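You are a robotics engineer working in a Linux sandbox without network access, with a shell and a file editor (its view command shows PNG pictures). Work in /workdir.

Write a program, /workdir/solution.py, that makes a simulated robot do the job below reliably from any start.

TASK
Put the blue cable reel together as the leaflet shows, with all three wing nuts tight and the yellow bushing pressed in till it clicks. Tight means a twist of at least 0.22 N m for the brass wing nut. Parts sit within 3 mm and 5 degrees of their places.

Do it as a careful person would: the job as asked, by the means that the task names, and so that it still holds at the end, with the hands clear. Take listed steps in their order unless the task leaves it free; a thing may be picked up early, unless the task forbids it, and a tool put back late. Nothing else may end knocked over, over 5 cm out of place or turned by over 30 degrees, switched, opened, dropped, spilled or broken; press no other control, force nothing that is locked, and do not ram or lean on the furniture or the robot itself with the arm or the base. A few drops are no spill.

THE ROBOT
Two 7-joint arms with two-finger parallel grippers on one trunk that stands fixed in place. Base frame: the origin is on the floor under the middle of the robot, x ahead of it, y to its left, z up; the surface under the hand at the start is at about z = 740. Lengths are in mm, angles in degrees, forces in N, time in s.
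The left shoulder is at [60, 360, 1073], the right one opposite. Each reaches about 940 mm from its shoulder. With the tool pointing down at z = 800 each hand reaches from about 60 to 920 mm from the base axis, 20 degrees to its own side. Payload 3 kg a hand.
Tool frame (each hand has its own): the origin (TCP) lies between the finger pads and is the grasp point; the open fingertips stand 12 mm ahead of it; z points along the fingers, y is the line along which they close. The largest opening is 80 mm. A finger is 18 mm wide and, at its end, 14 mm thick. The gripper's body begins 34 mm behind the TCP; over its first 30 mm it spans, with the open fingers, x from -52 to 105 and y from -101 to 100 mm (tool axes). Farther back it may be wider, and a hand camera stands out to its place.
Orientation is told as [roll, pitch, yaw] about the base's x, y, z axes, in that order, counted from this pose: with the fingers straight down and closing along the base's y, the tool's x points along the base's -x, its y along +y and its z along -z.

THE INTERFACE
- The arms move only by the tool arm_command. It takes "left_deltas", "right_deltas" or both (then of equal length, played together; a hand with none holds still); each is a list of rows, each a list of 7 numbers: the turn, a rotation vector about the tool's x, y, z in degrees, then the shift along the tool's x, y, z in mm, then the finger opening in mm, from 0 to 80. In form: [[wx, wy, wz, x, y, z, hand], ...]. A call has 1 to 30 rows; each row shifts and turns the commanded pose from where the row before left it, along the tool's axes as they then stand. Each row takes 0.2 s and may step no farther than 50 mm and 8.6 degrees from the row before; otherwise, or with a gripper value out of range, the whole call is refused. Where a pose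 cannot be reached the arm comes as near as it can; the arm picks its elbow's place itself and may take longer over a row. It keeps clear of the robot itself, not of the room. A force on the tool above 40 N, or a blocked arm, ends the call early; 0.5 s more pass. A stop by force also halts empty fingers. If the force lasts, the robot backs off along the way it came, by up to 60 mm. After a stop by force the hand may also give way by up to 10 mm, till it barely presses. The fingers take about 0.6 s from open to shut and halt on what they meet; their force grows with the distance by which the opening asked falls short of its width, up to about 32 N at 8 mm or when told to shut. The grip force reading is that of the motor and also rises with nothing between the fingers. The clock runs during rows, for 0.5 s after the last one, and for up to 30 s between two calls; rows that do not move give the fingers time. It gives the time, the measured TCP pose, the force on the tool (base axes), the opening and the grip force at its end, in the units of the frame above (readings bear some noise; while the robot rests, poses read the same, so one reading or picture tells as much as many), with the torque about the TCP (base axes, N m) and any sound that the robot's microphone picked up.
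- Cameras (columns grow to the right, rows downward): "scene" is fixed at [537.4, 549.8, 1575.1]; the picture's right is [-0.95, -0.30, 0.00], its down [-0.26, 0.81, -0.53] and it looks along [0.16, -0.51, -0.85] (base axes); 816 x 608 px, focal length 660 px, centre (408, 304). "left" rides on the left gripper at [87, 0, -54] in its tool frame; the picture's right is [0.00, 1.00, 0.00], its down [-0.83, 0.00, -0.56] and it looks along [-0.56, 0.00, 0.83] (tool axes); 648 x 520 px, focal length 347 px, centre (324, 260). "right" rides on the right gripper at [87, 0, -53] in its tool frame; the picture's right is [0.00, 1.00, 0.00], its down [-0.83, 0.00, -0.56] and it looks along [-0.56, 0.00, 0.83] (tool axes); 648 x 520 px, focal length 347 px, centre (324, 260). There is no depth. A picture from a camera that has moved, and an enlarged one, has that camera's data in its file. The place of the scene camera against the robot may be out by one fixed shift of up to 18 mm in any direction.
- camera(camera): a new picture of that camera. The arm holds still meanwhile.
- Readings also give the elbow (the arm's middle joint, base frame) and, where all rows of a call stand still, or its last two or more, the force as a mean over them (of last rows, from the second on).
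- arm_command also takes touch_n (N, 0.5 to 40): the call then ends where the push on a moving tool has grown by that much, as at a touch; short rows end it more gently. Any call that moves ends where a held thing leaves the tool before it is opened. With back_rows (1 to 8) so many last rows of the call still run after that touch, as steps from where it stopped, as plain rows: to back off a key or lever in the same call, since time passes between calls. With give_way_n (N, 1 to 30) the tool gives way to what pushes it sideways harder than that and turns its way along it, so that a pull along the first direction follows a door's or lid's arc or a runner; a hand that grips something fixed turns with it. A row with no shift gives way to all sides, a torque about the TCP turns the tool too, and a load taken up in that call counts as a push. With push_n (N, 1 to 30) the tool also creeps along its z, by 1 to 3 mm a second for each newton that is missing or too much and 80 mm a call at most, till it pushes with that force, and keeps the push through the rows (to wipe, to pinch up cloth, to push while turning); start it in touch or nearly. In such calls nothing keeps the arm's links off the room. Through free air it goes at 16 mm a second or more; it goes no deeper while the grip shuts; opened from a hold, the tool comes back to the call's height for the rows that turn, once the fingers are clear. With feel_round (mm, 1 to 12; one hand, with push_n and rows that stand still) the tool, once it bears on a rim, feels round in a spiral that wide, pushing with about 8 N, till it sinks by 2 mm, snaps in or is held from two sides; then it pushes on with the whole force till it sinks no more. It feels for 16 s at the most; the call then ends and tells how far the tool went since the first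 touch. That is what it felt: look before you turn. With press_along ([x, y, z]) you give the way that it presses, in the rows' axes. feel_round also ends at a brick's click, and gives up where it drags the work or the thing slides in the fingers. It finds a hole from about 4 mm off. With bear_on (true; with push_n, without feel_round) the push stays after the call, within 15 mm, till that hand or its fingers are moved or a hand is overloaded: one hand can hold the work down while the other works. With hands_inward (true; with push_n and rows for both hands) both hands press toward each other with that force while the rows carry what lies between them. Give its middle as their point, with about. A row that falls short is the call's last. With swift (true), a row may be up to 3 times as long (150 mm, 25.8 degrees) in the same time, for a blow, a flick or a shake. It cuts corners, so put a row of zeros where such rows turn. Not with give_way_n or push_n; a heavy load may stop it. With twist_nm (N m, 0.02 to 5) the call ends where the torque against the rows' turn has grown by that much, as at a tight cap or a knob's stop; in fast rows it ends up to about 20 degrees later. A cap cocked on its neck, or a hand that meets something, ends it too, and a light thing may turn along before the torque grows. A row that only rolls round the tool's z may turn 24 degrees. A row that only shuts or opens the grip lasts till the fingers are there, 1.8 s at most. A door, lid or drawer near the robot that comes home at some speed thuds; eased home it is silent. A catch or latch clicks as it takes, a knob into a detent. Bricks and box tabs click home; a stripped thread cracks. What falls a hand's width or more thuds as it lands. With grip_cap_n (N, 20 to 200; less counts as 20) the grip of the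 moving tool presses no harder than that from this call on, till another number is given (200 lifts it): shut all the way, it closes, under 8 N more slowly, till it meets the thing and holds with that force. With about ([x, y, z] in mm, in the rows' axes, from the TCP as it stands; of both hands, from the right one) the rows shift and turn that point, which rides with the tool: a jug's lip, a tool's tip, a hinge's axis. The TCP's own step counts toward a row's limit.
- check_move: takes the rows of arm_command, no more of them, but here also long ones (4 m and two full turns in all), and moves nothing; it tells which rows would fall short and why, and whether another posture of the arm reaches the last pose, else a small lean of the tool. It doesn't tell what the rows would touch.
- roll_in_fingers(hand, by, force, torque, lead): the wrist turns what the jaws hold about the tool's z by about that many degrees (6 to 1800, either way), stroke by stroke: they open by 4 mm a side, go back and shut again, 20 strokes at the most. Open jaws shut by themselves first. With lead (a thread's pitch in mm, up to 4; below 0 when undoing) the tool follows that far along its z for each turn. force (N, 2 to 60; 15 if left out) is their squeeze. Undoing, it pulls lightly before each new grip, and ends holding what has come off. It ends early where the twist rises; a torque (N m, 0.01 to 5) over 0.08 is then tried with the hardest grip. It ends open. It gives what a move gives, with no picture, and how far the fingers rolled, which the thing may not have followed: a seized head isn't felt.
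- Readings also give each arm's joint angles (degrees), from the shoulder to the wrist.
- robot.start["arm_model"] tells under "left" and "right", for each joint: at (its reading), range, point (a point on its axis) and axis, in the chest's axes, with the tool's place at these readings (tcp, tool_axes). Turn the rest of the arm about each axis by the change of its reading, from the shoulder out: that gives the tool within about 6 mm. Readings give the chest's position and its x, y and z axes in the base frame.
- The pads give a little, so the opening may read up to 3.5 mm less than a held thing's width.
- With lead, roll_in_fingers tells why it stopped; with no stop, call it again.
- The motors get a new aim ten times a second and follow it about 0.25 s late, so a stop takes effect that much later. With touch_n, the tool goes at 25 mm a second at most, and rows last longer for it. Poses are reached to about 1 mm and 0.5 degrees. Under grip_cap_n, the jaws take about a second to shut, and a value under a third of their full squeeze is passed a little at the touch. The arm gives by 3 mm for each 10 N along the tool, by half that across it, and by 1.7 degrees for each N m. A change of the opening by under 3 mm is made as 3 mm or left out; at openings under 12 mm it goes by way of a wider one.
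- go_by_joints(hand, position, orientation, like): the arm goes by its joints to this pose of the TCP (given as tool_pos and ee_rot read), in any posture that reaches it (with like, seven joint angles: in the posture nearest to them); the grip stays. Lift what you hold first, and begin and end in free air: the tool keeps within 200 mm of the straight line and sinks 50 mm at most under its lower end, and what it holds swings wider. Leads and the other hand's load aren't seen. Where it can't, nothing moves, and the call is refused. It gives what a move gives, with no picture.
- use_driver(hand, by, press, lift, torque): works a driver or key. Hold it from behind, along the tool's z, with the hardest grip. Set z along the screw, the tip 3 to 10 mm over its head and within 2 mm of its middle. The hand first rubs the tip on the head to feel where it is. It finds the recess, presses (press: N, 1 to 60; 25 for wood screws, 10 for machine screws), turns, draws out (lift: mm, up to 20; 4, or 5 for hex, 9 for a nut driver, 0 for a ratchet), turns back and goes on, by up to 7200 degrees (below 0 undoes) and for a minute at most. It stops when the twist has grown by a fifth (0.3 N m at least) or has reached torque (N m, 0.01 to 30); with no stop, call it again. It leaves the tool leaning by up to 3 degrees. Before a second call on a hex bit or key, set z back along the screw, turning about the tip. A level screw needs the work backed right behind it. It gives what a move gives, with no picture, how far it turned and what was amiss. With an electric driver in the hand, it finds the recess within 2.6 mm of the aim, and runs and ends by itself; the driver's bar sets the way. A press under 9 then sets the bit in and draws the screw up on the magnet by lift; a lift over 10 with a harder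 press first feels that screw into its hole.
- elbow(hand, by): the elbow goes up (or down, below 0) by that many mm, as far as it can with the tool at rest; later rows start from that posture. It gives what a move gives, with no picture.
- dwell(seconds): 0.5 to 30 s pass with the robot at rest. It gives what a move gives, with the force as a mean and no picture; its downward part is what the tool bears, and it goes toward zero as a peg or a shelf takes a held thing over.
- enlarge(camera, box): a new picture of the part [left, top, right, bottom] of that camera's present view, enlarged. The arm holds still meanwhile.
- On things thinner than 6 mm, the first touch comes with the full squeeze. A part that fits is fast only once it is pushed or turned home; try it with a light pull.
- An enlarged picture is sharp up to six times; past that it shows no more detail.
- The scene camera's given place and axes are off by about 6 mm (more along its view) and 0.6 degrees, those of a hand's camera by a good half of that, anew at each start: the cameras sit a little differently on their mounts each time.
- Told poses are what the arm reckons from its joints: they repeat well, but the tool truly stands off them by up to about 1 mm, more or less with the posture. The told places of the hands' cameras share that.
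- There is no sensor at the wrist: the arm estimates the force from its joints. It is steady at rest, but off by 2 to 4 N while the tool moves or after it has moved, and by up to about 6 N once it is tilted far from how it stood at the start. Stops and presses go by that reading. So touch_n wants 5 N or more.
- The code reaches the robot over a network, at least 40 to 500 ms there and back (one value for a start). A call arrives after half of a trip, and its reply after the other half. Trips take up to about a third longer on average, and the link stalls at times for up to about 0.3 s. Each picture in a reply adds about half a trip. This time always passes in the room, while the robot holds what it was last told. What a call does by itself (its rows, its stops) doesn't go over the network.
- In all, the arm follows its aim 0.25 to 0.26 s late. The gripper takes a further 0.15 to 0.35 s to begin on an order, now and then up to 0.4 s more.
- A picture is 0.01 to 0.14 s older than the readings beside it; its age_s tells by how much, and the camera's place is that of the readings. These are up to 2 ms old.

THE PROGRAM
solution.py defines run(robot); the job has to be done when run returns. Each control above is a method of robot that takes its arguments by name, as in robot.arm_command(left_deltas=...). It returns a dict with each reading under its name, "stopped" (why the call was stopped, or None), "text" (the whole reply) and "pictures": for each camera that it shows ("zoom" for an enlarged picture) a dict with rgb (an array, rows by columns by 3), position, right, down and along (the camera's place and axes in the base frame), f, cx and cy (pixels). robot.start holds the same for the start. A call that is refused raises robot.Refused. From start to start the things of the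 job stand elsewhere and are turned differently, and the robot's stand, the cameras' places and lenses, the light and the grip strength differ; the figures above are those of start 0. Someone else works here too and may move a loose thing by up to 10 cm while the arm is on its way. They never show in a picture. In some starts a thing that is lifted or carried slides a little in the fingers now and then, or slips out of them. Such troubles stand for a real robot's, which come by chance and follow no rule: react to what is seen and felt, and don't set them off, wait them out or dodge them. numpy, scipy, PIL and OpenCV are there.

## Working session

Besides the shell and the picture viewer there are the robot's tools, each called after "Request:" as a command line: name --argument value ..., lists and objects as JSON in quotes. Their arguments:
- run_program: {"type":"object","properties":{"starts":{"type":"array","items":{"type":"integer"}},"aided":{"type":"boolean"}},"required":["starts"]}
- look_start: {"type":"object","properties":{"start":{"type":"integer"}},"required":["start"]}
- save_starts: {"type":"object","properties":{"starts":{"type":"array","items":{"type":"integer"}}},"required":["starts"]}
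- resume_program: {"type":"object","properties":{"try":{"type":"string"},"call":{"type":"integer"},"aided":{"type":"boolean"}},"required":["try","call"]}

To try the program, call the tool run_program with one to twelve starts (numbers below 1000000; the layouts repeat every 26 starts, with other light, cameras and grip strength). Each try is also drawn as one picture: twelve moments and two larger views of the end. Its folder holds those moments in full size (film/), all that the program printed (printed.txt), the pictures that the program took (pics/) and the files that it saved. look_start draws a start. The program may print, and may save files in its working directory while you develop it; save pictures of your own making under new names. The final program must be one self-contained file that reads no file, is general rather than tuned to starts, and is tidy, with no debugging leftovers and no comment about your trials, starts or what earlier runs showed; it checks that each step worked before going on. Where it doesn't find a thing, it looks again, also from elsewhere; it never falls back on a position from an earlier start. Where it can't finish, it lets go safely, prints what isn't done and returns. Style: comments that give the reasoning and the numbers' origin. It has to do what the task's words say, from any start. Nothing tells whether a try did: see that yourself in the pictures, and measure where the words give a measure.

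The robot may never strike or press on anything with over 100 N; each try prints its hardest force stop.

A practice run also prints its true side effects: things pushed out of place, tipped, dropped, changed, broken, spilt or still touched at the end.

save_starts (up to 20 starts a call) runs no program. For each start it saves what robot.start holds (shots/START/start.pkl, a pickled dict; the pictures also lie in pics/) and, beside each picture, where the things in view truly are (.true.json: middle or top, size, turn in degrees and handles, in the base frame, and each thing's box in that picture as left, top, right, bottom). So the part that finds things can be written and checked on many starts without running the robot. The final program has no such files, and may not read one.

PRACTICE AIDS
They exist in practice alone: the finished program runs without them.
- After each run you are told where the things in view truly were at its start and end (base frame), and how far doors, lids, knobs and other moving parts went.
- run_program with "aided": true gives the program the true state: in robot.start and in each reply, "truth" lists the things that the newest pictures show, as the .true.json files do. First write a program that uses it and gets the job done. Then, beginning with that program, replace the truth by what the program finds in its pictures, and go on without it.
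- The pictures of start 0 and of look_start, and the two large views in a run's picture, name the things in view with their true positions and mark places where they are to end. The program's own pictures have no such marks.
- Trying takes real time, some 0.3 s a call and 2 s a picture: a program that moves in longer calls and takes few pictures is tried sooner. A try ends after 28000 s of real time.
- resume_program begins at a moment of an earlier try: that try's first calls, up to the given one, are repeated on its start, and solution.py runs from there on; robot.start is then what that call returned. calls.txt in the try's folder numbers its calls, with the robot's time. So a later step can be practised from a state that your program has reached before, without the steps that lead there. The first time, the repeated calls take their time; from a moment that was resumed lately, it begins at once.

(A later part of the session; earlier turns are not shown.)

```bash
cd /workdir; ls; wc -l src/*.py; cat mk.sh; cat /tmp/x.py; ls runs | tail -5
```

```text
__pycache__
dev
lay.py
mk.sh
old
pics
runs
shots
solution.py
src
start0
   109 src/a_geometry.py
   317 src/b_parts.py
   406 src/c_vision.py
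   254 src/d_arm.py
   964 src/e_job.py
  2050 total
#!/bin/bash
cd /workdir; if [ "$1" = final ]; then cat src/[a-e]*.py > solution.py; else cat src/[a-e]*.py dev/wrap.py $2 > solution.py; fi; python3 -m py_compile solution.py && wc -l solution.py
_tr=Assembly.turn_reel
def _turn_reel(s,arm,slot):
    if s.next_slot([slot])[1] is not None: return _tr(s,arm,slot)
    rng=np.random.default_rng(int(s.reel[0,3]*100))
    for _ in range(20):
        turn=rng.uniform(-60,60); shift=np.array([rng.uniform(-20,70),rng.uniform(-10,50),0])*rng.integers(2)
        tool=arm.pose
        way=[nudge(*shift*p)@about(s.reel[:3,3],turn*p)@tool for p in np.arange(1,13)/12]
        if arm.reaches(way[-1]):
            _log('FORCED',turn,shift); arm.move(*way,touch_n=14); s.follow_hand(arm,tool); return
Assembly.turn_reel=_turn_reel
059_start132
059_start133
059_start134
059_start135
059_start136
```

```bash
cd /workdir; sed -n 1,420p src/e_job.py
```

```text
# ---------------------------------------------------------------- ways to hold the parts

# pose: the tool in the part's frame; cost: how much worse than the plain hold; opening: to come
# with; width: what the gripper reads when it has the part.
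Hold = collections.namedtuple("Hold", "pose cost opening width")

# Near the top, so that the fingertips stay over the neighbours that the part is set between.
PLAIN = {Tube: Hold(hand_pose(83 * UP, 0), 0, 56, 31.8),
         Stave: Hold(hand_pose(92 * UP, 90), 0, 30, 7.2),
         UpperFlange: Hold(hand_pose(29.5 * UP, 0), 0, 70, 44.8),
         Nut: Hold(hand_pose(15.5 * UP, 0), 0, 30, 13.6),
         Bushing: Hold(hand_pose(26 * UP, 0), 0, 64, 39.0)}


def fitting_holds(part):
    """The holds from above in which a part can go into its place."""
    plain = PLAIN[part]
    if part is Stave:
        # Off the middle, or leaning along or across the wall, the hand gets to the back of the comb too.
        choices = itertools.product((-90, 90), (0, -10, 10), (0, -8, 8, -15, 15), (0, -3, 3, -6, 6))
        return [plain._replace(pose=about(Stave.axis, offset) @ nudge(*plain.pose[:3, 3], ry=across)
                               @ nudge(rz=yaw) @ DOWN @ nudge(ry=along),
                               cost=3 * abs(offset) + 6 * abs(along) + 20 * abs(across))
                for yaw, offset, along, across in choices]
    if part is Nut:
        # The pads hold the hub; the wings fit between them up to 30 degrees askew.
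        return [plain._replace(pose=nudge(rz=yaw + askew) @ plain.pose, cost=10 * abs(askew))
                for yaw in (0, 180) for askew in (0, -18, 18)]
    return [plain._replace(pose=nudge(rz=yaw) @ plain.pose) for yaw in around(12)]


def pinches(part):
    """The lines along which the pads can close on a part: middle, yaw, opening and width."""
    sizes = PLAIN[part].opening, PLAIN[part].width
    if part is Stave:
        # From edge to edge, allowing for the 7 degrees by which it rocks on its back, or across the wall.
        return ([((-5.4, 0, z), yaw, 80, 70.0) for z in (84, 66, 48) for yaw in (0, 7, -7, 180, 187, 173)]
                + [(apply(about(Stave.axis, offset), 88 * UP), offset + yaw, 22, sizes[1])
                   for offset in (0, -18, 18) for yaw in (-90, 90)])
    if part is Nut:
        # By the hub, or from one wing's tip to the other's.
        return ([(5 * UP, yaw, *sizes) for yaw in (0, 180, 20, 160, 200, 340)]
                + [(14 * UP, yaw, 50, 33.0) for yaw in (90, 270)])
    heights, count = {Tube: ((80, 55), 12), UpperFlange: ((29.5,), 12), Bushing: ((16,), 24)}[part]
    return [(z * UP, yaw, *sizes) for z in heights for yaw in around(count)]


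@functools.lru_cache(None)
def all_holds(part):
    """Also the holds from the side, for a part that lies, leans, is hemmed in or is far off."""
    small = part.height < 25
    swings = 0, *np.outer((21, 38, 53, 70, 90, 112, 135, 160, 180)[:9 if small else 5], (-1, 1)).flat
    choices = itertools.product(pinches(part), (0, 3, 6, 8, 10, 12, 14), (0, -5, 5) if small else (0,), swings)
    holds = [Hold(hand_pose(middle, yaw) @ nudge(ry=swing) @ nudge(x=aside, z=-back),
                  50 + abs(swing) + 5 * (back + abs(aside)), opening, width)
             for (middle, yaw, opening, width), back, aside, swing in choices]

    def bites(hold):
        """Whether the open hand clears the part, whose whole width lies at least 1.5 mm within the pads' rims."""
        points = apply(inv(hold.pose), skin(part)[0][::5])
        x, y, z = points.T
        between = y[(abs(x) < 7.5) & (z > -8) & (z < FINGERTIP - 1.5)]
        return len(between) and np.ptp(between) > hold.width - 1.5 and not in_hand(points, hold.opening, 0.5).any()

    holds = fitting_holds(part) + list(filter(bites, holds))
    return holds + [hold._replace(pose=end_for_end(part) @ hold.pose) for hold in holds if part in (Stave, Tube)]


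def rests(part):
    """Attitudes in which a part can be let go, the best first: standing, else lying level.

    By their centres of mass, the small parts right themselves from a tilt of up to 45 degrees.
    """
    for angle in {Nut: (0, 20, 33, Nut.on_side), Bushing: (0, 20, 33, 75), UpperFlange: (0,)}.get(part, (0, 90)):
        turns = [nudge(rx=tip) if part is Nut else nudge(ry=tip) for tip in {angle, -angle}]
        turns += [end_for_end(part)] * (part in (Stave, Tube) and angle == 0)
        # The fingertips may come down 3 mm before the part does.
        yield angle, [nudge(*-middle_of(part, turn)[:2], 3 - lowest(part, turn)) @ turn for turn in turns]


def squared(held, hold):
    """A part's pose in the tool's frame once the pads have turned it flat to them and centred it."""
    normal = held[:3, :3] @ unit(heading(hold.pose[:3, 1]))
    held = nudge(0, 0, 0, *np.degrees(np.cross(normal, (0, 1, 0)))) @ held
    return nudge(y=-apply(held, hold.pose[:3, 3])[1]) @ held


def approach(part, hold):
    """How far back along its fingers the hand has to start, for the tips to be 6 mm short of the part."""
    points = apply(inv(hold.pose), cloud(part))
    return FINGERTIP + 6 - points[abs(points[:, 0]) < 24, 2].min()


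# ---------------------------------------------------------------- turning a wing nut

class Winding:
    """Turns a nut clockwise on its rod, whose thread has a pitch of 1 mm and is 6 mm long.

    Angles count clockwise from the hand's yaw at the start of a stroke.
    """
    STIFFNESS = 0.003       # N m a degree past the seat, measured with the wrist
    TIGHT = 0.3             # the task's 0.22 N m, and a margin for the reading

    def __init__(self, arm, nut, first):
        self.arm, self.nut, self.first = arm, nut, first
        self.rod, self.height = nut.pose[:2, 3], nut.pose[2, 3] - DECK
        self.wings = (first - heading(nut.pose[:3, 0]) + 30) % 180 - 30
        self.past = 0.0     # how far it is beyond its seat

    def over(self, angle, lift=0.0):
        """The hand's pose: its fingertips follow the hub down, and stay 5 mm over the flange."""
        return hand_pose((*self.rod, DECK + 17 + max(self.height, 2) + lift), self.first - angle)

    def wind_back(self, angle, to, lift=0.0):
        """Lifted 18 mm, the fingertips pass over the wings. Only rows that do nothing but roll may turn fast."""
        arm, over = self.arm, self.over
        arm.move(*arm.path(arm.aim, over(angle, lift)), over(angle, 18), over(to, 18), over(to, 7), over(to, lift),
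                 turn=22)
        if (arm.pose - over(to, lift))[2, 3] > 3.5:
            raise Astray(self.nut)

    def run_down(self):
        """Spins a nut that has had its first half turn down to its seat.

        The fingers stand astride the hub and push the wings, which lag 38 degrees behind. At the
        seat the wings start to press the jaws apart.
        """
        arm, angle, self.height = self.arm, 180, 5.5
        arm.set_grip(22)
        arm.go(self.over(angle), grip=18)
        while arm.squeeze < 3 and self.height > 0:
            self.wind_back(angle - 20, 0)
            # Near the seat the strokes are cut short, or the whole reel would turn along.
            for angle in (210,) if self.height > 1 else (70, 140, 210):
                arm.move(self.over(angle), turn=22)
                if arm.squeeze >= 3:
                    break
            self.height -= 0.5
        self.wings = angle - 38
        arm.set_grip(24)

    def take_up(self):
        """Comes back to a nut that was left on its rod. It may be nearly tight, so the first stroke is short."""
        self.arm.travel(self.over(self.wings + 25, 18), grip=24)
        self.wind_back(self.wings + 25, self.wings + 25)
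        self.past = 130

    def tighten(self):
        """Turns on with the jaws shut on the hub. Returns whether the nut is tight.

        The pads' rims drive the wings, which now lag by 31 degrees. The aim is 160 degrees past the
        seat, for twice the twist asked for.
        """
        arm, stalls, tight = self.arm, 0, False
        for _ in range(40):
            if self.wings > 150:
                self.wind_back(self.wings + 25, self.wings - 155, -2)
                self.wings, self.height = self.wings - 180, max(self.height - 0.5, 0)
            arm.go(self.over(self.wings + 25, -2))
            arm.set_grip(0)
            if abs(arm.width - PLAIN[Nut].width) > 2.5:
                break
            # From about 1.5 N m on the wings would pry the jaws apart.
            end = min(self.wings + max(160 - self.past, 30), 179)
            stopped = arm.move(self.over(end + 31, -2), turn=6, twist_nm=1.0)["stopped"]
            gain = max((self.first - yaw_and_lean(arm.pose)[0] + 60) % 360 - 60 - 31 - self.wings, 0)
            # The wrist's friction falsifies the twist reading by up to 0.25 N m, but not its drop on letting go.
            loaded = arm.twist
            arm.set_grip(24)
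            twist = loaded - arm.twist
            # Too little twist for the angle shows that the seat came later than was thought.
            self.wings, self.past = self.wings + gain, min(self.past + gain, 70 + max(twist, 0) / self.STIFFNESS)
            # A nut can catch on the flange, which a new grip mostly gets past; five stalls are its end.
            stalls += bool(stopped and gain < 10)
            if tight := twist > self.TIGHT and (self.past > 145 or stalls >= 5):
                break
        arm.set_grip(24)
        arm.rise()
        self.nut.pose = upright(self.rod, DECK + self.height, self.first - self.wings)
        return tight


# ---------------------------------------------------------------- the job

# The least share of a part's edges that has to be met in a picture: more than chance edges of the
# table and of other parts give, and less than a dim or blurred picture leaves.
SURE = {LowerFlange: 0.55, UpperFlange: 0.65, ClosedReel: 0.5, Tube: 0.6, Stave: 0.62, Nut: 0.45, Bushing: 0.5,
        Rod: 0.6}
# The same for a part in any attitude, in several pictures at once.
FOUND = {UpperFlange: 0.7, Tube: 0.66, Stave: 0.7, Nut: 0.55, Bushing: 0.6}

# Seats in the lower flange's frame, measured on parts pushed into place.
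SEATS = {Tube: [nudge(z=17, rz=yaw) for yaw in around(12)],
         Stave: [nudge(z=8, rz=yaw) @ nudge(*-Stave.axis) for yaw in around(6) + 30],
         UpperFlange: [nudge(z=96, rz=yaw) for yaw in around(3)],
         Nut: [nudge(*rod[:2], DECK - TABLE) for rod in LowerFlange.rods],
         Bushing: [nudge(z=115, rz=yaw) for yaw in around(12)]}


class Thing:
    def __init__(self, part, pose):
        self.part, self.pose = part, pose


class Assembly:
    def __init__(self, robot):
        self.left, self.right = self.arms = Arm(robot, "left"), Arm(robot, "right")
        self.reel = None        # pose of the lower flange
        self.fitted = []        # (part, pose in the lower flange's frame) of all that is in place
        self.loose = []         # the things on the table
        self.busy = None        # the thing that was worked on last
        self.stave_side = 0     # the sign of the comb's y
        self.knack = collections.defaultdict(lambda: np.zeros(2))   # by kind, the shift with which parts go in

    # ---- what is where

    def arm_on(self, side):
        """The hand on the side with that sign of y, with the other one out of its way."""
        arm, other = self.arms if side > 0 else self.arms[::-1]
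        if other.pose[1, 3] * other.outward < 390 or other.pose[2, 3] < 990:
            other.park()
        return arm

    def inner_arm(self):
        """The hand that is nearer to the middle, and so has the shorter way to the reel."""
        return self.arm_on(-self.left.pose[1, 3] - self.right.pose[1, 3])

    def on_reel(self):
        return [(part, self.reel @ pose) for part, pose in self.fitted]

    def obstacles(self, but=None):
        return ([(LowerFlange, self.reel)] + self.on_reel()
                + [(thing.part, thing.pose) for thing in self.loose if thing is not but])

    def things(self, part):
        return [thing for thing in self.loose if thing.part is part]

    def riders(self):
        """The loose things on top of the closed reel."""
        return [thing for thing in self.loose if thing.pose[2, 3] > DECK - 5]

    def seats(self, part):
        return [pose for kind, pose in self.fitted if kind is part]

    def free_seats(self, part, also_taken=()):
        taken = [*self.seats(part), *also_taken]
        return [seat for seat in SEATS[part] if all(apart(seat, other) > 30 for other in taken)]

    @staticmethod
    def look_round(arm, place, yaws=(0, -80), back=120, z=1015):
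        """Pictures of the table round a place. Yaw 0 sees it from the robot's side, -90 from the arm's own."""
        views = []
        for yaw in np.multiply(yaws, arm.outward):
            arm.travel(arm.within_reach(hand_pose((*(place - back * unit(yaw)[:2]), z), yaw), 60), grip=80)
            views.append(arm.look())
        return views

    @staticmethod
    def detect(part, views, count):
        """Up to count standing parts of a kind, the surest first."""
        floor = TABLE + 8 * (part is Stave)     # the comb's base is 8 mm thick
        found = []
        finder = yellow_spots if part in (Nut, Bushing) else scan
        guesses = distinct([guess for view in views for guess in finder(part, view, floor, min(count + 2, 5))], 10)
        for guess in guesses:
            # Each picture is fitted on its own, as the cameras need not be calibrated yet. From
            # afar a model is too small to tell anything.
            near = [view for view in views if apart(view.pose, guess) < SIGHT + 1.5 * (part.radius - Nut.radius)
                    and len(view.visible_edges(part, guess)) > 40]
            near.sort(key=lambda view: apart(view.pose, guess))
            pose, share = max((locate(part, view, guess, 13, 9 if part is Stave else 180) for view in near[:3]),
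                              key=lambda result: result[1], default=(None, 0))
            # The best of several pictures is held to a higher mark.
            if share > SURE[part] + 0.13:
                found.append((pose, share))
                if part is Stave:
                    # The staves are as brown as the table, but each one tells where its neighbours stand.
                    guesses[:] = distinct(guesses + [pose @ nudge(*step) for step in Comb.steps], 10)
        return distinct([pose for pose, _ in sorted(found, key=lambda item: -item[1])], part.radius)[:count]

    def survey(self):
        """Finds all parts, looking from more places for as long as one is missing."""
        wanted = {LowerFlange: 1, UpperFlange: 1, Tube: 1, Stave: 6, Nut: 3, Bushing: 1}
        found = {part: [] for part in wanted}
        views = []
        # The middle of each hand's share of the table, then its inner and its outer part.
        for x, y in ((710, 230), (780, 120), (720, 350)):
            for side in (-1, 1):
                views += self.look_round(self.arm_on(side), np.array([x, side * y]))
            found = {part: found[part] if len(found[part]) == count else self.detect(part, views, count)
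                     for part, count in wanted.items()}
            missing = [part.name for part, count in wanted.items() if len(found[part]) < count]
            if not missing:
                break
        else:
            raise Stuck("could not find every " + ", ".join(missing))
        self.reel = found.pop(LowerFlange)[0]
        self.loose = [Thing(part, pose) for part, poses in found.items() for pose in poses]
        middle = np.mean(found[Stave], 0)
        self.loose.append(Thing(Comb, upright(middle[:3, 3], TABLE, heading(middle[:3, 0]))))
        self.stave_side = np.sign(middle[1, 3])

    def guesses(self, thing, views, centre):
        """Poses that the thing might have, in any attitude, within some 140 mm of a place."""
        part, others = thing.part, self.obstacles(thing)
        if part is UpperFlange:
            # It is too broad to rest other than nearly level: low down, or on the staves or rods.
            return [locate(part, view, guess, 10)[0] for view in views[:2] for floor in (0, 12, 100, 114)
                    for guess in scan(part, view, TABLE + floor, 2) if floor < 50 or apart(guess, self.reel) < 100]
        if part in (Nut, Bushing):
            spots = [spot for floor in (TABLE, DECK)
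                     for spot in distinct([spot for view in views for spot in yellow_spots(part, view, floor, 6)], 12)
                     if (floor == DECK) == (apart(spot, self.reel) < 120) and apart(spot, nudge(*centre)) < 200
                     and all(apart(spot, pose) > 15 for kind, pose in others if kind in (Nut, Bushing))]
            return [pose for spot in spots for pose in hunt(part, views, spot[None, :3, 3], 10, [], spot)]
        # A stave or the tube may also lie on a flange or the comb.
        places = grid(120, 40) + (*centre, TABLE)
        relief = Relief([item for item in others if item[0] in (LowerFlange, UpperFlange, Comb)])
        raised = places + np.outer(np.minimum(relief.heights[relief.cells(places)] - TABLE, 16), UP)
        known = [pose for kind, pose in others if kind is part]
        return hunt(part, views, np.unique(np.vstack([places, raised]), axis=0), 20, known, thing.pose)

    def find_again(self, thing):
        """Looks for a thing that is not where it was: there first, then all round. It may have fallen over."""
        part, others = thing.part, self.obstacles(thing)
        known = [pose for kind, pose in others if kind is part]
        for shift in ((0, 0), (0, 0), *170 * unit(around(6) + 30)[:, :2]):
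            centre = np.clip(thing.pose[:2, 3] + shift, (620, -450), (840, 450))
            views = self.look_round(self.arm_on(centre[1]), centre, (40, -35, -110, -185), 55, 970)
            near = [item for item in others if apart(item[1], nudge(*centre)) < 330 and item[0] is not Comb]
            fits = [fit_all(part, views, settled(part, guess), near) for guess in self.guesses(thing, views, centre)]
            for pose, share in sorted(fits, key=lambda item: -item[1] - 0.03 * item[0][2, 2]):
                # Others of its kind may have been pushed a little, as with the comb.
                if share > FOUND[part] and not any(alike(part, pose, other, 15) for other in known):
                    thing.pose = settled(part, pose)
                    return
        raise Stuck(f"lost the {part.name}")

    def top_flange(self):
        """The flange by which the reel is seen from above, and its pose in the reel's frame."""
        return (ClosedReel, self.seats(UpperFlange)[0]) if self.seats(UpperFlange) else (LowerFlange, np.eye(4))

    def see_reel(self, view, close=False):
        """Updates the reel's pose from a picture. False if it is not about where it was.

        From close by too little of it is seen to search for it; then it is only trimmed.
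        """
        part, local = self.top_flange()
        others = ([item for item in self.on_reel() if item[0] is not UpperFlange]
                  + [(thing.part, thing.pose) for thing in self.loose if apart(thing.pose, self.reel) < 170])
        if close:
            # The upper flange has 1 mm of play on the rods, and it is its own collar that takes the bushing.
            model = UpperFlange if part is ClosedReel else part
            pose, share = fit(model, view, self.reel @ local, (0.5, 0.5, 0.3, 0, 0, 0.1), others)
        else:
            pose, share = locate(part, view, self.reel @ local, 12, 60 if part is ClosedReel else 15, others)
        if share > SURE[part]:
            self.reel = at_height(pose @ inv(local), TABLE)
        return share > SURE[part] - 0.2 * close

    def look_at_reel(self, arm, yaw=0.0, z=975.0):
        """Finds the reel anew from above, also if it has been moved."""
        for _ in range(3):
            arm.travel(arm.within_reach(hand_pose((*(self.reel[:3, 3] - 40 * unit(yaw))[:2], z), yaw)))
            view = arm.look()
            if self.see_reel(view):
                return view
            part, local = self.top_flange()
            for guess in scan(part, view, TABLE + local[2, 3], 2):
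                if apart(guess, self.reel) < 150:
                    yaw_before = heading((self.reel @ local)[:3, 0])
                    pose = locate(part, view, guess @ nudge(rz=yaw_before), 12)[0]
                    self.reel = at_height(pose @ inv(local), TABLE)
                    break
            z += 25
        raise Stuck("lost sight of the reel")

    def check_reel(self, arm):
        """Looks whether the parts on top are within the task's 3 mm and 5 degrees; any other is loose again."""
        doubtful = self.fitted[-1:] if self.seats(UpperFlange) else self.fitted
        for yaw in (0, -70 * arm.outward, -140 * arm.outward):
            view = self.look_at_reel(arm, yaw)
            doubtful = [item for item in doubtful if not self.is_seated(view, *item)]
            if not doubtful:
                return
        self.fitted = [item for item in self.fitted if all(item is not other for other in doubtful)]
        strays = [Thing(part, self.reel @ seat) for part, seat in doubtful]
        self.loose += strays
        for thing in strays:
            self.busy = thing
            self.find_again(thing)

    def is_seated(self, view, part, seat):
        part, goal = ClosedReel if part is UpperFlange else part, self.reel @ seat
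        others = [item for item in self.on_reel() if apart(item[1], goal) > 1]
        pose, share = fit(part, view, goal, (2, 2, 2, 1.5, 1.5, 2 if part.symmetry else 0), others)
        miss = inv(goal) @ pose
        return share > SURE[part] and norm(miss[:3, 3]) < 3 and norm(turn_of(miss)) < 4

    # ---- getting ready

    def best_place(self):
        """Where the reel is in reach of both hands and leaves the most room round the other parts."""
        room = {Nut: 115, Bushing: 75}      # from the rim, for the hand's body beside them
        aloft = self.riders() + [arm.thing for arm in self.arms]
        things = [thing for thing in self.loose if thing not in aloft]
        outlines = [footprint(thing.part, thing.pose) for thing in things]

        def cost(place):
            # The farthest wing nut stands some 40 mm beyond the middle.
            total = sum(3 * max(apart(place, arm.shoulder) - (REACH - 50), 0) for arm in self.arms)
            way = np.linspace(self.reel[:2, 3], place[:2, 3], 6)
            for thing, points in zip(things, outlines):
                gaps = norm(points[:, None] - way, axis=2).min(0) - LowerFlange.radius
                total += 50 * max(min(15, gaps[0] - 2) - gaps.min(), 0)
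                total += max(room.get(thing.part, -100) - apart(place, thing.pose) + LowerFlange.radius, 0) / 2
            return total + 0.1 * apart(place, self.reel)

        # No nearer than x = 670, where the arms still have room to work side by side.
        return min((upright((x, y), TABLE) for x in range(670, 810, 6) for y in range(-60, 81, 6)), key=cost)
```

```bash
cd /workdir; sed -n 420,700p src/e_job.py
```

```text
        return min((upright((x, y), TABLE) for x in range(670, 810, 6) for y in range(-60, 81, 6)), key=cost)

    def rod_turn(self):
        """The least turn after which no rod of the closed reel points at the robot or away from it.

        Opposite such a rod, the hand that has to hold the reel would be out of its reach.
        """
        return wrap(30 - heading(self.reel[:3, 0]), 60) if self.seats(UpperFlange) else 0.0

    def is_badly_placed(self):
        if not self.seats(UpperFlange):
            return apart(self.best_place(), self.reel) > 30
        return (abs(self.rod_turn()) > 12 or self.reel[0, 3] < 650
                or any(apart(self.reel, arm.shoulder) > REACH - 30 for arm in self.arms))

    def reel_hold(self, arm, shift):
        """The hand's pose and opening for sliding the reel.

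        The closed reel is taken by its collar. The open one is taken by the rod that leads in the
        shift: drawn by that, the flange follows without turning.
        """
        if self.seats(UpperFlange):
            place, heights, yaws, opening = self.reel[:3, 3], (127, 130), around(12), 56
        else:
            # By the rod's very end the hand stays over the staves.
            place = max(apply(self.reel, LowerFlange.rods), key=lambda rod: rod @ shift)
            heights, yaws, opening = (100, 119), heading(place - self.reel[:3, 3]) + around(2), 24
        bearing = heading(place - arm.shoulder[:3, 3])
        # Leaning back, the hand reaches further.
        for lean, z in itertools.product((0, 20, 35), heights):
            tools = [hand_pose(place + z * UP, yaw, lean * unit(bearing - 90))
                     for yaw in (bearing + around(2) if lean else yaws)]
            for tool in sorted(tools, key=lambda tool: abs(arm.wrist(tool))):
                if (arm.stretch(tool) < 8 and is_clear(tool, opening, self.obstacles(), 1.5)
                        and arm.reaches(nudge(z=50) @ tool, tool, nudge(*shift) @ tool)):
                    return tool, opening
        return None, None

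    def follow_hand(self, arm, start):
        """Updates the reel's pose after the hand has moved it from that pose on."""
        moved = arm.pose @ inv(start) @ self.reel
        self.reel = upright(moved[:3, 3], TABLE, heading(moved[:3, 0]))

    def draw_reel_near(self):
        """Slides the reel into the hands' common reach, as far as that can be done."""
        closed = bool(self.seats(UpperFlange))
        arm = self.arm_on(self.reel[1, 3] if closed else self.stave_side)
        riders = [(thing, inv(self.reel) @ thing.pose) for thing in self.riders()]
        self.look_at_reel(arm)
        for _ in range(4):
            shift, turn = (self.best_place() - self.reel)[:3, 3], self.rod_turn()
            tool, opening = self.reel_hold(arm, shift) if norm(shift) > 12 or abs(turn) > 8 else (None, None)
            if tool is None:
                break
            arm.travel(nudge(z=50) @ tool, grip=opening)
            before = self.reel
            if self.see_reel(arm.look(), close=closed):
                tool = self.reel @ inv(before) @ tool
                arm.go(nudge(z=50) @ tool)
                if not arm.move(tool, step=8, touch_n=8)["stopped"]:
                    arm.set_grip(0)
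                    if arm.width > 3:
                        arm.move(nudge(*shift) @ about(tool[:3, 3], turn) @ arm.aim, step=8, turn=4, touch_n=12)
                        self.follow_hand(arm, tool)
                    arm.set_grip(opening)
            self.look_at_reel(arm)
            for thing, pose in riders:
                thing.pose = self.reel @ pose

    def calibrate_camera(self, side):
        arm = self.arm_on(side)
        # From all round and from several heights, the mount's error and the flange's place can be told apart.
        stations = (55, 950), (-25, 975), (-110, 930), (-190, 960)
        views = [self.look_at_reel(arm, yaw * arm.outward, z) for yaw, z in stations]
        self.reel, share = calibrate(views, self.reel)
        if share < SURE[LowerFlange]:
            raise Stuck(f"the {arm.side} camera's pictures do not agree")

    def get_ready(self):
        self.survey()
        # The first calibration is for gripping a rod. The later ones are finer, as the reel is then nearer.
        self.calibrate_camera(self.stave_side)
        self.draw_reel_near()
        self.calibrate_camera(-self.stave_side)
        self.calibrate_camera(self.stave_side)

    # ---- taking a part

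    def choose_hold(self, arm, thing, holds, targets):
        """The best hold that is clear and in reach where the thing is and at one of the targets, and that target."""
        obstacles = self.obstacles(thing)

        def strain(tool):
            stretch, wrist = arm.stretch(tool), abs(arm.wrist(tool))
            if stretch > 8 or wrist > 170 or tool[2, 2] > -0.05:
                return np.inf
            return 10 * max(stretch + 8, 0) + wrist / 5 + 5 * max(wrist - 145, 0)

        @functools.lru_cache(None)
        def can_take(index):
            hold = holds[index]
            tool = thing.pose @ hold.pose
            hover = tool @ nudge(z=-approach(thing.part, hold) - 12)
            way = [nudge(z=z) @ pose for z in (0, 40, 80) for pose in (tool, hover)]
            return (all(is_clear(pose, hold.opening, obstacles) for pose in way)
                    and arm.reaches(at_height(hover, CRUISE), hover, tool))

        ranked = []
        for index, hold in enumerate(holds):
            tool = thing.pose @ hold.pose
            if is_clear(tool, hold.opening, ()) and (first := hold.cost + strain(tool)) < np.inf:
                ranked += [(first + strain(target @ hold.pose), index, target) for target in targets]
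        tries = 0
        for cost, index, target in sorted(ranked, key=lambda item: item[0]):
            if cost == np.inf or tries == 25:
                break
            hold = holds[index]
            if is_clear(target @ hold.pose, hold.width + 10, obstacles, 1) and can_take(index):
                tools = [pose @ hold.pose for pose in (thing.pose, target)]
                if arm.reaches(*[at_height(tool, z) for tool in tools for z in (CRUISE, tool[2, 3], CRUISE)]):
                    return hold, target
                tries += 1
        return None, None

    def grip(self, arm, thing, hold):
        """Looks closely, grips the thing and lifts it off."""
        part, back = thing.part, approach(thing.part, hold)
        arm.travel(thing.pose @ hold.pose @ nudge(z=-back - 12), grip=hold.opening)
        view, pose = arm.look(), thing.pose
        if pose[2, 2] > 0.9995:
            pose, share = locate(part, view, pose, 12, 16)
            if part is Stave:       # it may lean in the comb
                pose, share = fit(part, view, pose, (1, 1, 0.3, 0.3, 1.5, 2))
        else:
            pose, share = fit(part, view, pose, (1, 1, 0.3, 0.3, 0.3, 1), frame=nudge(*middle_of(part, pose)))
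        tool = pose @ hold.pose
        if share < SURE[part] or not is_clear(nudge(z=1) @ tool, hold.opening, self.obstacles(thing), 1):
            raise Astray(thing)
        thing.pose = pose
        # Pads that lean across a stave tip it. The hand stands aside, so that the foot does not shove the comb.
        tool = nudge(*0.7 * (pose - tool @ squared(inv(tool) @ pose, hold))[:2, 3]) @ tool
        arm.go(tool @ nudge(z=-back))
        # A low thing that lies is taken as deep as can be: with the fingertips on its floor.
        room = apply(tool, under_hand(hold.opening))[:, 2].min() - apply(pose, cloud(part))[:, 2].min()
        sink = room + 5 if pose[2, 2] < 0.9 and 0 < room < 3.5 else 0
        arm.move(tool, nudge(z=-sink) @ tool, step=5, touch_n=6 if sink else 8)
        if norm((arm.pose - tool)[:3, 3]) < 3 + sink:
            arm.set_grip(0)
            # The pads give by up to 3.5 mm.
            if abs(arm.width - hold.width) < 3.5:
                arm.thing, arm.hold, arm.held = thing, hold, squared(inv(arm.pose) @ pose, hold)
                arm.go(nudge(z=6) @ arm.aim, step=3)
                return
            arm.set_grip(hold.opening)
        arm.go(tool @ nudge(z=-back))
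        raise Astray(thing)

    def free_spots(self, arm, thing):
        """Places on this arm's side of the table with room all round, the best first."""
        outlines = [(footprint(part, pose), 130 if part is LowerFlange else 60) for part, pose in self.obstacles(thing)]

        def cost(place):
            gaps = [norm(points - place[:2, 3], axis=1).min() - thing.part.radius - room for points, room in outlines]
            return apart(place, thing.pose) - 10 * min(*gaps, 0) + 10 * max(apart(place, arm.shoulder) - REACH + 40, 0)

        near = int(BRINK + max(thing.part.radius, thing.part.height / 3))
        places = [upright((x, y * arm.outward), TABLE) for x in range(near, 860, 15) for y in range(60, 480, 15)]
        return distinct(sorted(places, key=cost), 70)[:3]

    def set_down(self, arm, pose):
        """Carries what is held to a pose on the table, lowers it by touch and lets go."""
        arm.carry(pose, self.obstacles(arm.thing))
        tool = pose @ inv(arm.held)
        arm.move(nudge(z=12) @ tool, step=10, touch_n=8)
        arm.move(nudge(z=-12) @ tool, step=3, touch_n=6)
        back = approach(arm.thing.part, arm.hold)
        arm.set_grip(arm.hold.opening)
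        arm.go(arm.aim @ nudge(z=-back), step=10)

    def stand_free(self, thing, fitter):
        """Stands a thing that lies, is hemmed in or is far off where that arm can take it, or gets nearer to that."""
        part = thing.part
        for (angle, attitudes), side in itertools.product(rests(part), (thing.pose[1, 3], -thing.pose[1, 3])):
            arm = self.arms[int(side < 0)]
            spots = self.free_spots(arm, thing)
            if part.height < 25 and self.seats(UpperFlange) and angle < 45:
                # The brink of the reel is in reach of both hands, and there they can lean far beside a low part.
                spots += [upright(self.reel[:3, 3] + 95 * unit(way * arm.outward), DECK) for way in (60, 100, 140)]
            spots = [spot for spot in spots if apart(spot, fitter.shoulder) < REACH - 20] or spots
            targets = [spot @ nudge(rz=yaw) @ attitude
                       for spot, yaw, attitude in itertools.product(spots, around(12), attitudes)]
            hold, target = self.choose_hold(arm, thing, all_holds(part), targets)
            if hold:
                self.grip(self.arm_on(side), thing, hold)
                self.set_down(arm, target)
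                return
        self.drag_free(thing)

    def ways_out(self, arm, thing):
        """Level shifts that get a thing to where it can be gripped, the best first."""
        obstacles = self.obstacles(thing)
        relief, points = Relief(obstacles), apply(thing.pose, cloud(thing.part)[:300])
        middle = points.mean(0)
        grips = [(thing.pose @ hold.pose, hold.opening) for hold in all_holds(thing.part)]
        grips = [(tool, opening) for tool, opening in grips if tilt(tool) < 25 and is_clear(tool, opening, ())]
        grips = grips[::len(grips) // 25 + 1]

        def crowding(shifts):
            moved = points + shifts[:, None]
            return np.clip(relief.heights[relief.cells(moved)] - moved[..., 2], 0, 10).mean()

        def is_free(tool, opening):
            return arm.stretch(tool) < 0 and all(is_clear(nudge(z=z) @ tool, opening, obstacles, 6) for z in (0, 40))

        def cost(way):
            """What it runs into on the way; then what is round it, how far off it is and whether it can be gripped."""
            return (3 * crowding(np.linspace(0, way, 12)) + norm(way) / 1000 + crowding(way + grid(30, 15) - 8 * UP)
                    + max(apart(nudge(*middle + way), arm.shoulder) - (REACH - 130), 0) / 100
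                    + (not any(is_free(nudge(*way) @ tool, opening) for tool, opening in grips)))

        # The thing has to stay well within the table.
        return sorted((way for length in (35, 70, 110, 160) for way in length * unit(around(16))
                       if (middle + way)[0] > BRINK + 20 and abs(middle + way)[1] < 480), key=cost)

    def drag_free(self, thing):
        """Slides a thing that leaves no room for the fingers, with their tips pressed on top of it."""
        obstacles, points = self.obstacles(thing), apply(thing.pose, cloud(thing.part))
        top = points.mean(0)
        arm = self.arm_on(top[1])
        bearing = heading(top - arm.shoulder[:3, 3])
        if thing.part is UpperFlange:
            top -= 90 * unit(bearing)       # it has a hole in its middle
        top[2] = points[norm(points[:, :2] - top[:2], axis=1) < 15, 2].max()
        # Leaning back, the hand reaches further; it then touches with the rim of its 18 mm wide fingertips.
        tools = [hand_pose(top + 9 * np.sin(np.radians(lean)) * UP, yaw, lean * unit(bearing - 90))
                 @ nudge(z=-FINGERTIP) for lean in (0, 25, 42) for yaw in around(24)]
        tools = [tool for tool in sorted(tools, key=lambda tool: 10 * tilt(tool) + abs(arm.wrist(tool)))
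                 if arm.stretch(tool) < 8 and all(is_clear(nudge(z=z) @ tool, 14, obstacles, 2) for z in (0, 60))]
        for way, tool in itertools.product(self.ways_out(arm, thing), tools):
            if (all(is_clear(nudge(*way * part) @ tool, 14, obstacles, 2) for part in (0.33, 0.67, 1))
                    and arm.reaches(nudge(z=100) @ tool, tool, nudge(*way) @ tool)):
                arm.travel(nudge(z=12) @ tool, grip=14)
                arm.move(nudge(z=-8) @ tool, step=3, touch_n=5)
                arm.move(nudge(*way) @ arm.aim, step=6, push_n=6, press_along=arm.downward())
                arm.rise()
                thing.pose = nudge(*way) @ thing.pose
                return
        raise Stuck(f"no way to grip the {thing.part.name}")

    def take(self, side, thing, seats):
        """Picks a thing up so that it can go to one of the seats. Returns the arm and that seat."""
        self.busy = thing
        for _ in range(6):
            arm = self.arm_on(side)
            hold, target = self.choose_hold(arm, thing, fitting_holds(thing.part), [self.reel @ seat for seat in seats])
            if hold:
                self.grip(arm, thing, hold)
                return arm, inv(self.reel) @ target
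            self.stand_free(thing, arm)
            self.find_again(thing)
        raise Stuck(f"no way to grip the {thing.part.name}")

    def free_hands(self):
        """Stands what is held on the table and lifts both hands, a leaning one last."""
        for arm in sorted(self.arms, key=lambda arm: tilt(arm.pose)):
            if thing := arm.thing:
                foot = at_height(thing.pose, lowest(thing.part, thing.pose))
                self.set_down(arm, nudge(*(self.free_spots(arm, thing)[0] - foot)[:3, 3]) @ thing.pose)
            arm.rise()

    def recover(self):
        """After a mishap: frees the hands, and finds the thing concerned and the reel anew."""
        self.free_hands()
        if self.busy in self.loose:
            self.find_again(self.busy)
        self.look_at_reel(self.inner_arm())
        if self.is_badly_placed():
            self.draw_reel_near()

    # ---- putting a part in its place
```

```bash
cd /workdir; sed -n 700,970p src/e_job.py
```

```text
    @staticmethod
    def see_held(arm):
        """A picture, in which the held part is found: it can slide and swing between the pads."""
        view = arm.look()
        if abs(arm.width - arm.hold.width) > 4:
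            raise Astray(arm.thing)
        pose, share = locate_held(arm.thing.part, view, arm.thing.pose)
        if share > 0.4:
            arm.thing.pose, arm.held = pose, inv(arm.pose) @ pose
        return view

    def bring(self, arm, wait):
        """Carries the held part to a pose in the reel's frame and looks at both. Returns the picture."""
        for _ in range(3):
            if apart(arm.thing.pose, self.reel @ wait) > 25 or (arm.thing.pose - self.reel @ wait)[2, 3] > 50:
                arm.carry(self.reel @ wait, self.obstacles(arm.thing))
            arm.move(self.reel @ wait @ inv(arm.held), step=10, rest=2, touch_n=8)
            view = self.see_held(arm)
            # The upper flange hides the reel, which was looked at just before; a nut is aimed at its rod alone.
            if arm.thing.part in (UpperFlange, Nut) or self.see_reel(view, close=True):
                return view
            self.look_at_reel(arm)
        raise Stuck("lost sight of the reel")

    def lower(self, arm, seat, entry, touch):
        """Lowers the held part by touch from entry mm over its seat. Returns how high it stays."""
        tool = self.reel @ seat @ inv(arm.held)
        # First across, then down in two stages, each of which makes up for the miss of the one before.
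        for height in (max((arm.aim - tool)[2, 3], entry + 6), entry + 3, -8):
            if arm.move(nudge(z=height) @ tool, step=4, rest=1, touch_n=touch)["stopped"]:
                break
        return (arm.pose - tool)[2, 3]

    def insert(self, arm, seat, wait, entry, touch=6):
        """Sets the held part in its seat. wait: where to look at both; entry: the height at which they meet."""
        knack = self.knack[arm.thing.part]
        # The seats have about 1 mm of play. The reel's turn is seen less well than its place, so a
        # stave mostly misses along its groove, the seat's y.
        for shift in np.array([(0, 0), (0, 1.4), (0, -1.4), (0, 0), (1.3, 0), (-1.3, 0), (0, 2.5), (0, -2.5)]):
            self.bring(arm, seat @ wait)
            if -5 < self.lower(arm, seat @ nudge(*knack + shift), entry, touch) < 2.5:
                # Much of a miss is the camera's, and will be the same for the next part of this kind.
                knack += shift / 2
                return
            arm.go(at_height(arm.aim, (self.reel @ seat @ inv(arm.held))[2, 3] + wait[2, 3]), step=6)
        raise Astray(arm.thing)

    def note_fitted(self, thing, seat):
        self.loose.remove(thing)
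        self.fitted.append((thing.part, seat))

    def let_go(self, arm, seat):
        """Opens just enough to keep off the neighbours, and looks whether all is in its place."""
        self.note_fitted(arm.thing, seat)
        arm.set_grip(arm.width + 12)
        arm.go(nudge(z=22) @ arm.aim, step=8)
        self.check_reel(arm)

    # ---- the leaflet's steps

    def fit_tube(self):
        tube = self.things(Tube)[0]
        arm, seat = self.take(tube.pose[1, 3], tube, SEATS[Tube])
        # The spigot stands 13 mm proud of the tube's seat.
        self.insert(arm, seat, nudge(z=21), 13)
        self.let_go(arm, seat)

    def next_slot(self, also_taken=()):
        """A free slot beside the staves that are in, and the turn that makes it face the comb."""
        free, taken = self.free_seats(Stave, also_taken), [*self.seats(Stave), *also_taken]
        beside = [slot for slot in free if any(apart(slot, other) < 80 for other in taken)] or free
        # Of two equal turns, the one that draws the hand in is the better.
        return min(((slot, wrap(60 * self.stave_side - heading((self.reel @ slot)[:3, 0]))) for slot in beside),
                   key=lambda item: abs(item[1] - 20 * self.stave_side * bool(also_taken)), default=(None, None))

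    def turn_reel(self, arm, slot):
        """By the stave that has just gone in, turns the reel until the next slot faces the comb.

        After the last one, two rods are turned to the side that has two wing nuts.
        """
        turn = self.next_slot([slot])[1]
        if turn is None:
            side, inward = np.sign(np.median([nut.pose[1, 3] for nut in self.things(Nut)])), 20 * self.stave_side
            turn = wrap(-90 * side - heading(self.reel[:3, 0]) - inward, 120) + inward
        # As the staves leave the comb there is more room for the reel; it is eased there on the way.
        shift = (self.best_place() - self.reel)[:3, 3]
        shift *= 15 / max(norm(shift), 15)
        tool, turn = arm.pose, np.clip(turn, -75, 75)
        way = [nudge(*shift * part) @ about(self.reel[:3, 3], turn * part) @ tool for part in np.arange(1, 13) / 12]
        if arm.reaches(way[-1]):
            arm.move(*way, touch_n=14)
            self.follow_hand(arm, tool)

    def fit_stave(self):
        """Each stave goes in beside the last, so the leaflet's three neighbours come first."""
        stave = min(self.things(Stave), key=lambda thing: apart(thing.pose, self.reel) + 3 * tilt(thing.pose))
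        arm, slot = self.take(self.stave_side, stave, [self.next_slot()[0]])
        # It comes in from outside, where its slanting sides leave room, 9 mm over the groove's floor.
        self.insert(arm, slot, nudge(x=20, z=17), 9)
        self.turn_reel(arm, slot)
        self.let_go(arm, slot)

    def fit_upper_flange(self):
        flange = self.things(UpperFlange)[0]
        self.look_at_reel(self.arm_on(flange.pose[1, 3]))
        arm, seat = self.take(flange.pose[1, 3], flange, SEATS[UpperFlange])
        # The rods' tips meet its underside 19 mm before it seats.
        self.insert(arm, seat, nudge(z=32), 20, touch=8)
        self.let_go(arm, seat)
        if self.seats(UpperFlange) and self.is_badly_placed():
            self.draw_reel_near()

    def hold_reel(self, holder, rod):
        """Presses the reel down with shut fingers, leaning away from the hand that turns a nut on that rod.

        Returns the pose by which the hand can leave again.
        """
        centre = at_height(self.reel, DECK)[:3, 3]
        # At least 130 degrees round from the rod the two hands clear each other.
        angles = [angle for angle in around(36) if abs(wrap(angle - heading(rod - centre[:2]))) >= 130]
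        for angle in sorted(angles, key=lambda angle: abs(wrap(angle - 95 * holder.outward))):
            tool = hand_pose(centre + 96 * unit(angle) + 14 * UP, angle + 180, 38 * unit(angle + 90))
            outside = nudge(*60 * unit(angle)) @ at_height(tool, 975)
            if holder.reaches(outside, tool):
                holder.travel(outside, grip=0)
                holder.go(nudge(z=12) @ tool, rest=1)
                if holder.move(nudge(z=-12) @ tool, step=3, touch_n=6)["stopped"]:
                    # With 15 N near the rim, friction holds well over the 1 N m that a nut gets at most.
                    holder.move(rest=4, push_n=15, bear_on=True, press_along=holder.downward())
                    return outside
        raise Stuck("the other hand cannot hold the reel")

    def start_nut(self, arm, seat):
        """Sets the held nut on its rod, whose tip then reaches 5 mm into it, and gives it half a turn."""
        for _ in range(4):
            view = self.bring(arm, nudge(z=26) @ seat)
            goal = at_height(self.reel @ seat, TABLE)
            rod, share = locate(Rod, view, goal, 7, 0, [(Nut, arm.thing.pose)])
            if share < SURE[Rod]:
                self.look_at_reel(arm)
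                continue
            self.reel = nudge(*(rod - goal)[:2, 3]) @ self.reel
            if self.lower(arm, seat, 11, 5) > 9:
                arm.move(rest=3, push_n=4, feel_round=2)
            if 3 < (arm.thing.pose - self.reel @ seat)[2, 3] < 9:
                # A light push lets the thread catch.
                arm.move(*[about(arm.thing.pose[:3, 3], -angle) @ arm.aim for angle in range(30, 181, 30)], push_n=3)
                return
            arm.go(nudge(z=20) @ arm.aim, step=6)
        raise Astray(arm.thing)

    def is_on_rod(self, nut, seat):
        x, y, z = (inv(self.reel @ seat) @ nut.pose)[:3, 3]
        return np.hypot(x, y) < 6 and -4 < z < 10 and nut.pose[2, 2] > 0.95

    def fit_nut(self):
        pairs = itertools.product(sorted(self.things(Nut), key=lambda thing: thing.pose[1, 3]),
                                  sorted(self.free_seats(Nut), key=lambda seat: (self.reel @ seat)[1, 3]))
        # A nut that a mishap has left on its rod must not be pulled at.
        nut, seat = min(pairs, key=lambda pair: not self.is_on_rod(*pair))
        self.busy, side = nut, (self.reel @ seat - self.reel)[1, 3]
        arm = self.arm_on(side)
        # Over strokes that start at this yaw the camera stays on the side away from the other hand.
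        first = 95 - 90 * arm.outward
        if self.is_on_rod(nut, seat):
            winding = Winding(arm, nut, first)
            winding.take_up()
        else:
            self.look_at_reel(arm)
            seat = seat @ nudge(rz=first + 6 - heading(self.reel[:3, 0]))
            arm, seat = self.take(side, nut, [seat, seat @ nudge(rz=180)])
            if abs(wrap(yaw_and_lean(self.reel @ seat @ arm.hold.pose)[0] - first)) > 90:
                seat = seat @ nudge(rz=180)
            self.start_nut(arm, seat)
            winding = Winding(arm, nut, first)
            winding.run_down()
        holder = self.right if arm is self.left else self.left
        outside = self.hold_reel(holder, winding.rod)
        tight = winding.tighten()
        holder.go(nudge(z=15) @ holder.aim, outside)
        if not tight:
            raise Astray(nut)
        self.note_fitted(nut, upright(seat[:2, 3], DECK - TABLE, heading((inv(self.reel) @ nut.pose)[:3, 0])))

    def press_home(self, arm, bushing, seat):
        """Presses on the bushing's cap until it clicks."""
        tool = hand_pose(apply(self.reel @ seat, (Bushing.height + FINGERTIP) * UP), yaw_and_lean(arm.pose)[0])
        # The arm was measured to give by 0.65 mm a newton. Short steps add 4 N each, up to the robot's
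        # own stop at 40 N; long ones overrun that stop by up to 12 N, for the stiffest fit of 45 N.
        for step in (2.5, 8, 8):
            if arm.clicked:
                break
            arm.go(nudge(z=10) @ tool, step=6)
            # Opened by 22 mm, the fingertips bear on the cap on both sides of its bore.
            arm.set_grip(22)
            arm.move(nudge(z=-6) @ tool, step=2, touch_n=6)
            if abs(arm.pose - tool)[2, 3] > 4:
                raise Astray(bushing)
            for _ in range(int(40 / step)):
                if arm.clicked or arm.press(step):
                    break
        if not arm.clicked:
            raise Stuck("the bushing does not click")

    def fit_bushing(self):
        bushing = self.things(Bushing)[0]
        self.look_at_reel(self.arm_on(bushing.pose[1, 3]))
        arm, seat = self.take(bushing.pose[1, 3], bushing, SEATS[Bushing])
        arm.clicked = False
        # Set in the collar it rests 1 mm over its seat, with its cap 12 mm over its foot.
        self.insert(arm, nudge(z=1) @ seat, nudge(z=22), 11)
        arm.set_grip(arm.width + 12)
        self.press_home(arm, bushing, seat)
        self.note_fitted(bushing, seat)
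        arm.rise()

    def remaining(self):
        """The parts still to be fitted, in the leaflet's order, each with its step."""
        order = ((Tube, 1, self.fit_tube), (Stave, 6, self.fit_stave), (UpperFlange, 1, self.fit_upper_flange),
                 (Nut, 3, self.fit_nut), (Bushing, 1, self.fit_bushing))
        return [(part, step) for part, count, step in order for _ in range(count - len(self.seats(part)))]

    def assemble(self):
        self.get_ready()
        # A part that slips or is moved is an everyday matter; being stuck gets three more tries in all.
        patience = {Astray: 18, Stuck: 3}
        upset = False
        while self.remaining():
            try:
                if upset:
                    self.recover()
                upset = False
                self.remaining()[0][1]()
            except (Astray, Stuck) as mishap:
                upset, self.busy = True, getattr(mishap, "thing", self.busy)
                patience[type(mishap)] -= 1
                if patience[type(mishap)] < 0:
                    raise
        # A bushing that has clicked must not be pulled at again, so this last look is only for the report.
        arm = self.inner_arm()
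        if not any(self.is_seated(self.look_at_reel(arm, yaw * arm.outward), *self.fitted[-1]) for yaw in (0, -70)):
            raise Stuck("the bushing has clicked, but is not seen in its place")

    def withdraw(self):
        """Takes the hands away. What is still held is let go only once it rests on something."""
        with contextlib.suppress(Stuck, Astray):
            self.free_hands()
        for arm in self.arms:
            with contextlib.suppress(Stuck, Astray):
                if arm.thing:
                    arm.move(at_height(arm.aim, TABLE), step=5, touch_n=6)
                    arm.set_grip(arm.hold.opening)
                arm.park()


def run(robot):
    job = Assembly(robot)
    try:
        job.assemble()
        print("The reel is together.")
    except Exception as reason:     # whatever it is, the hands have to be taken away and the state told
        undone = ", ".join(part.name for part, _ in job.remaining()) or "nothing"
        print(f"Stopped: {reason}. Not fitted: {undone}.")
    job.withdraw()
```

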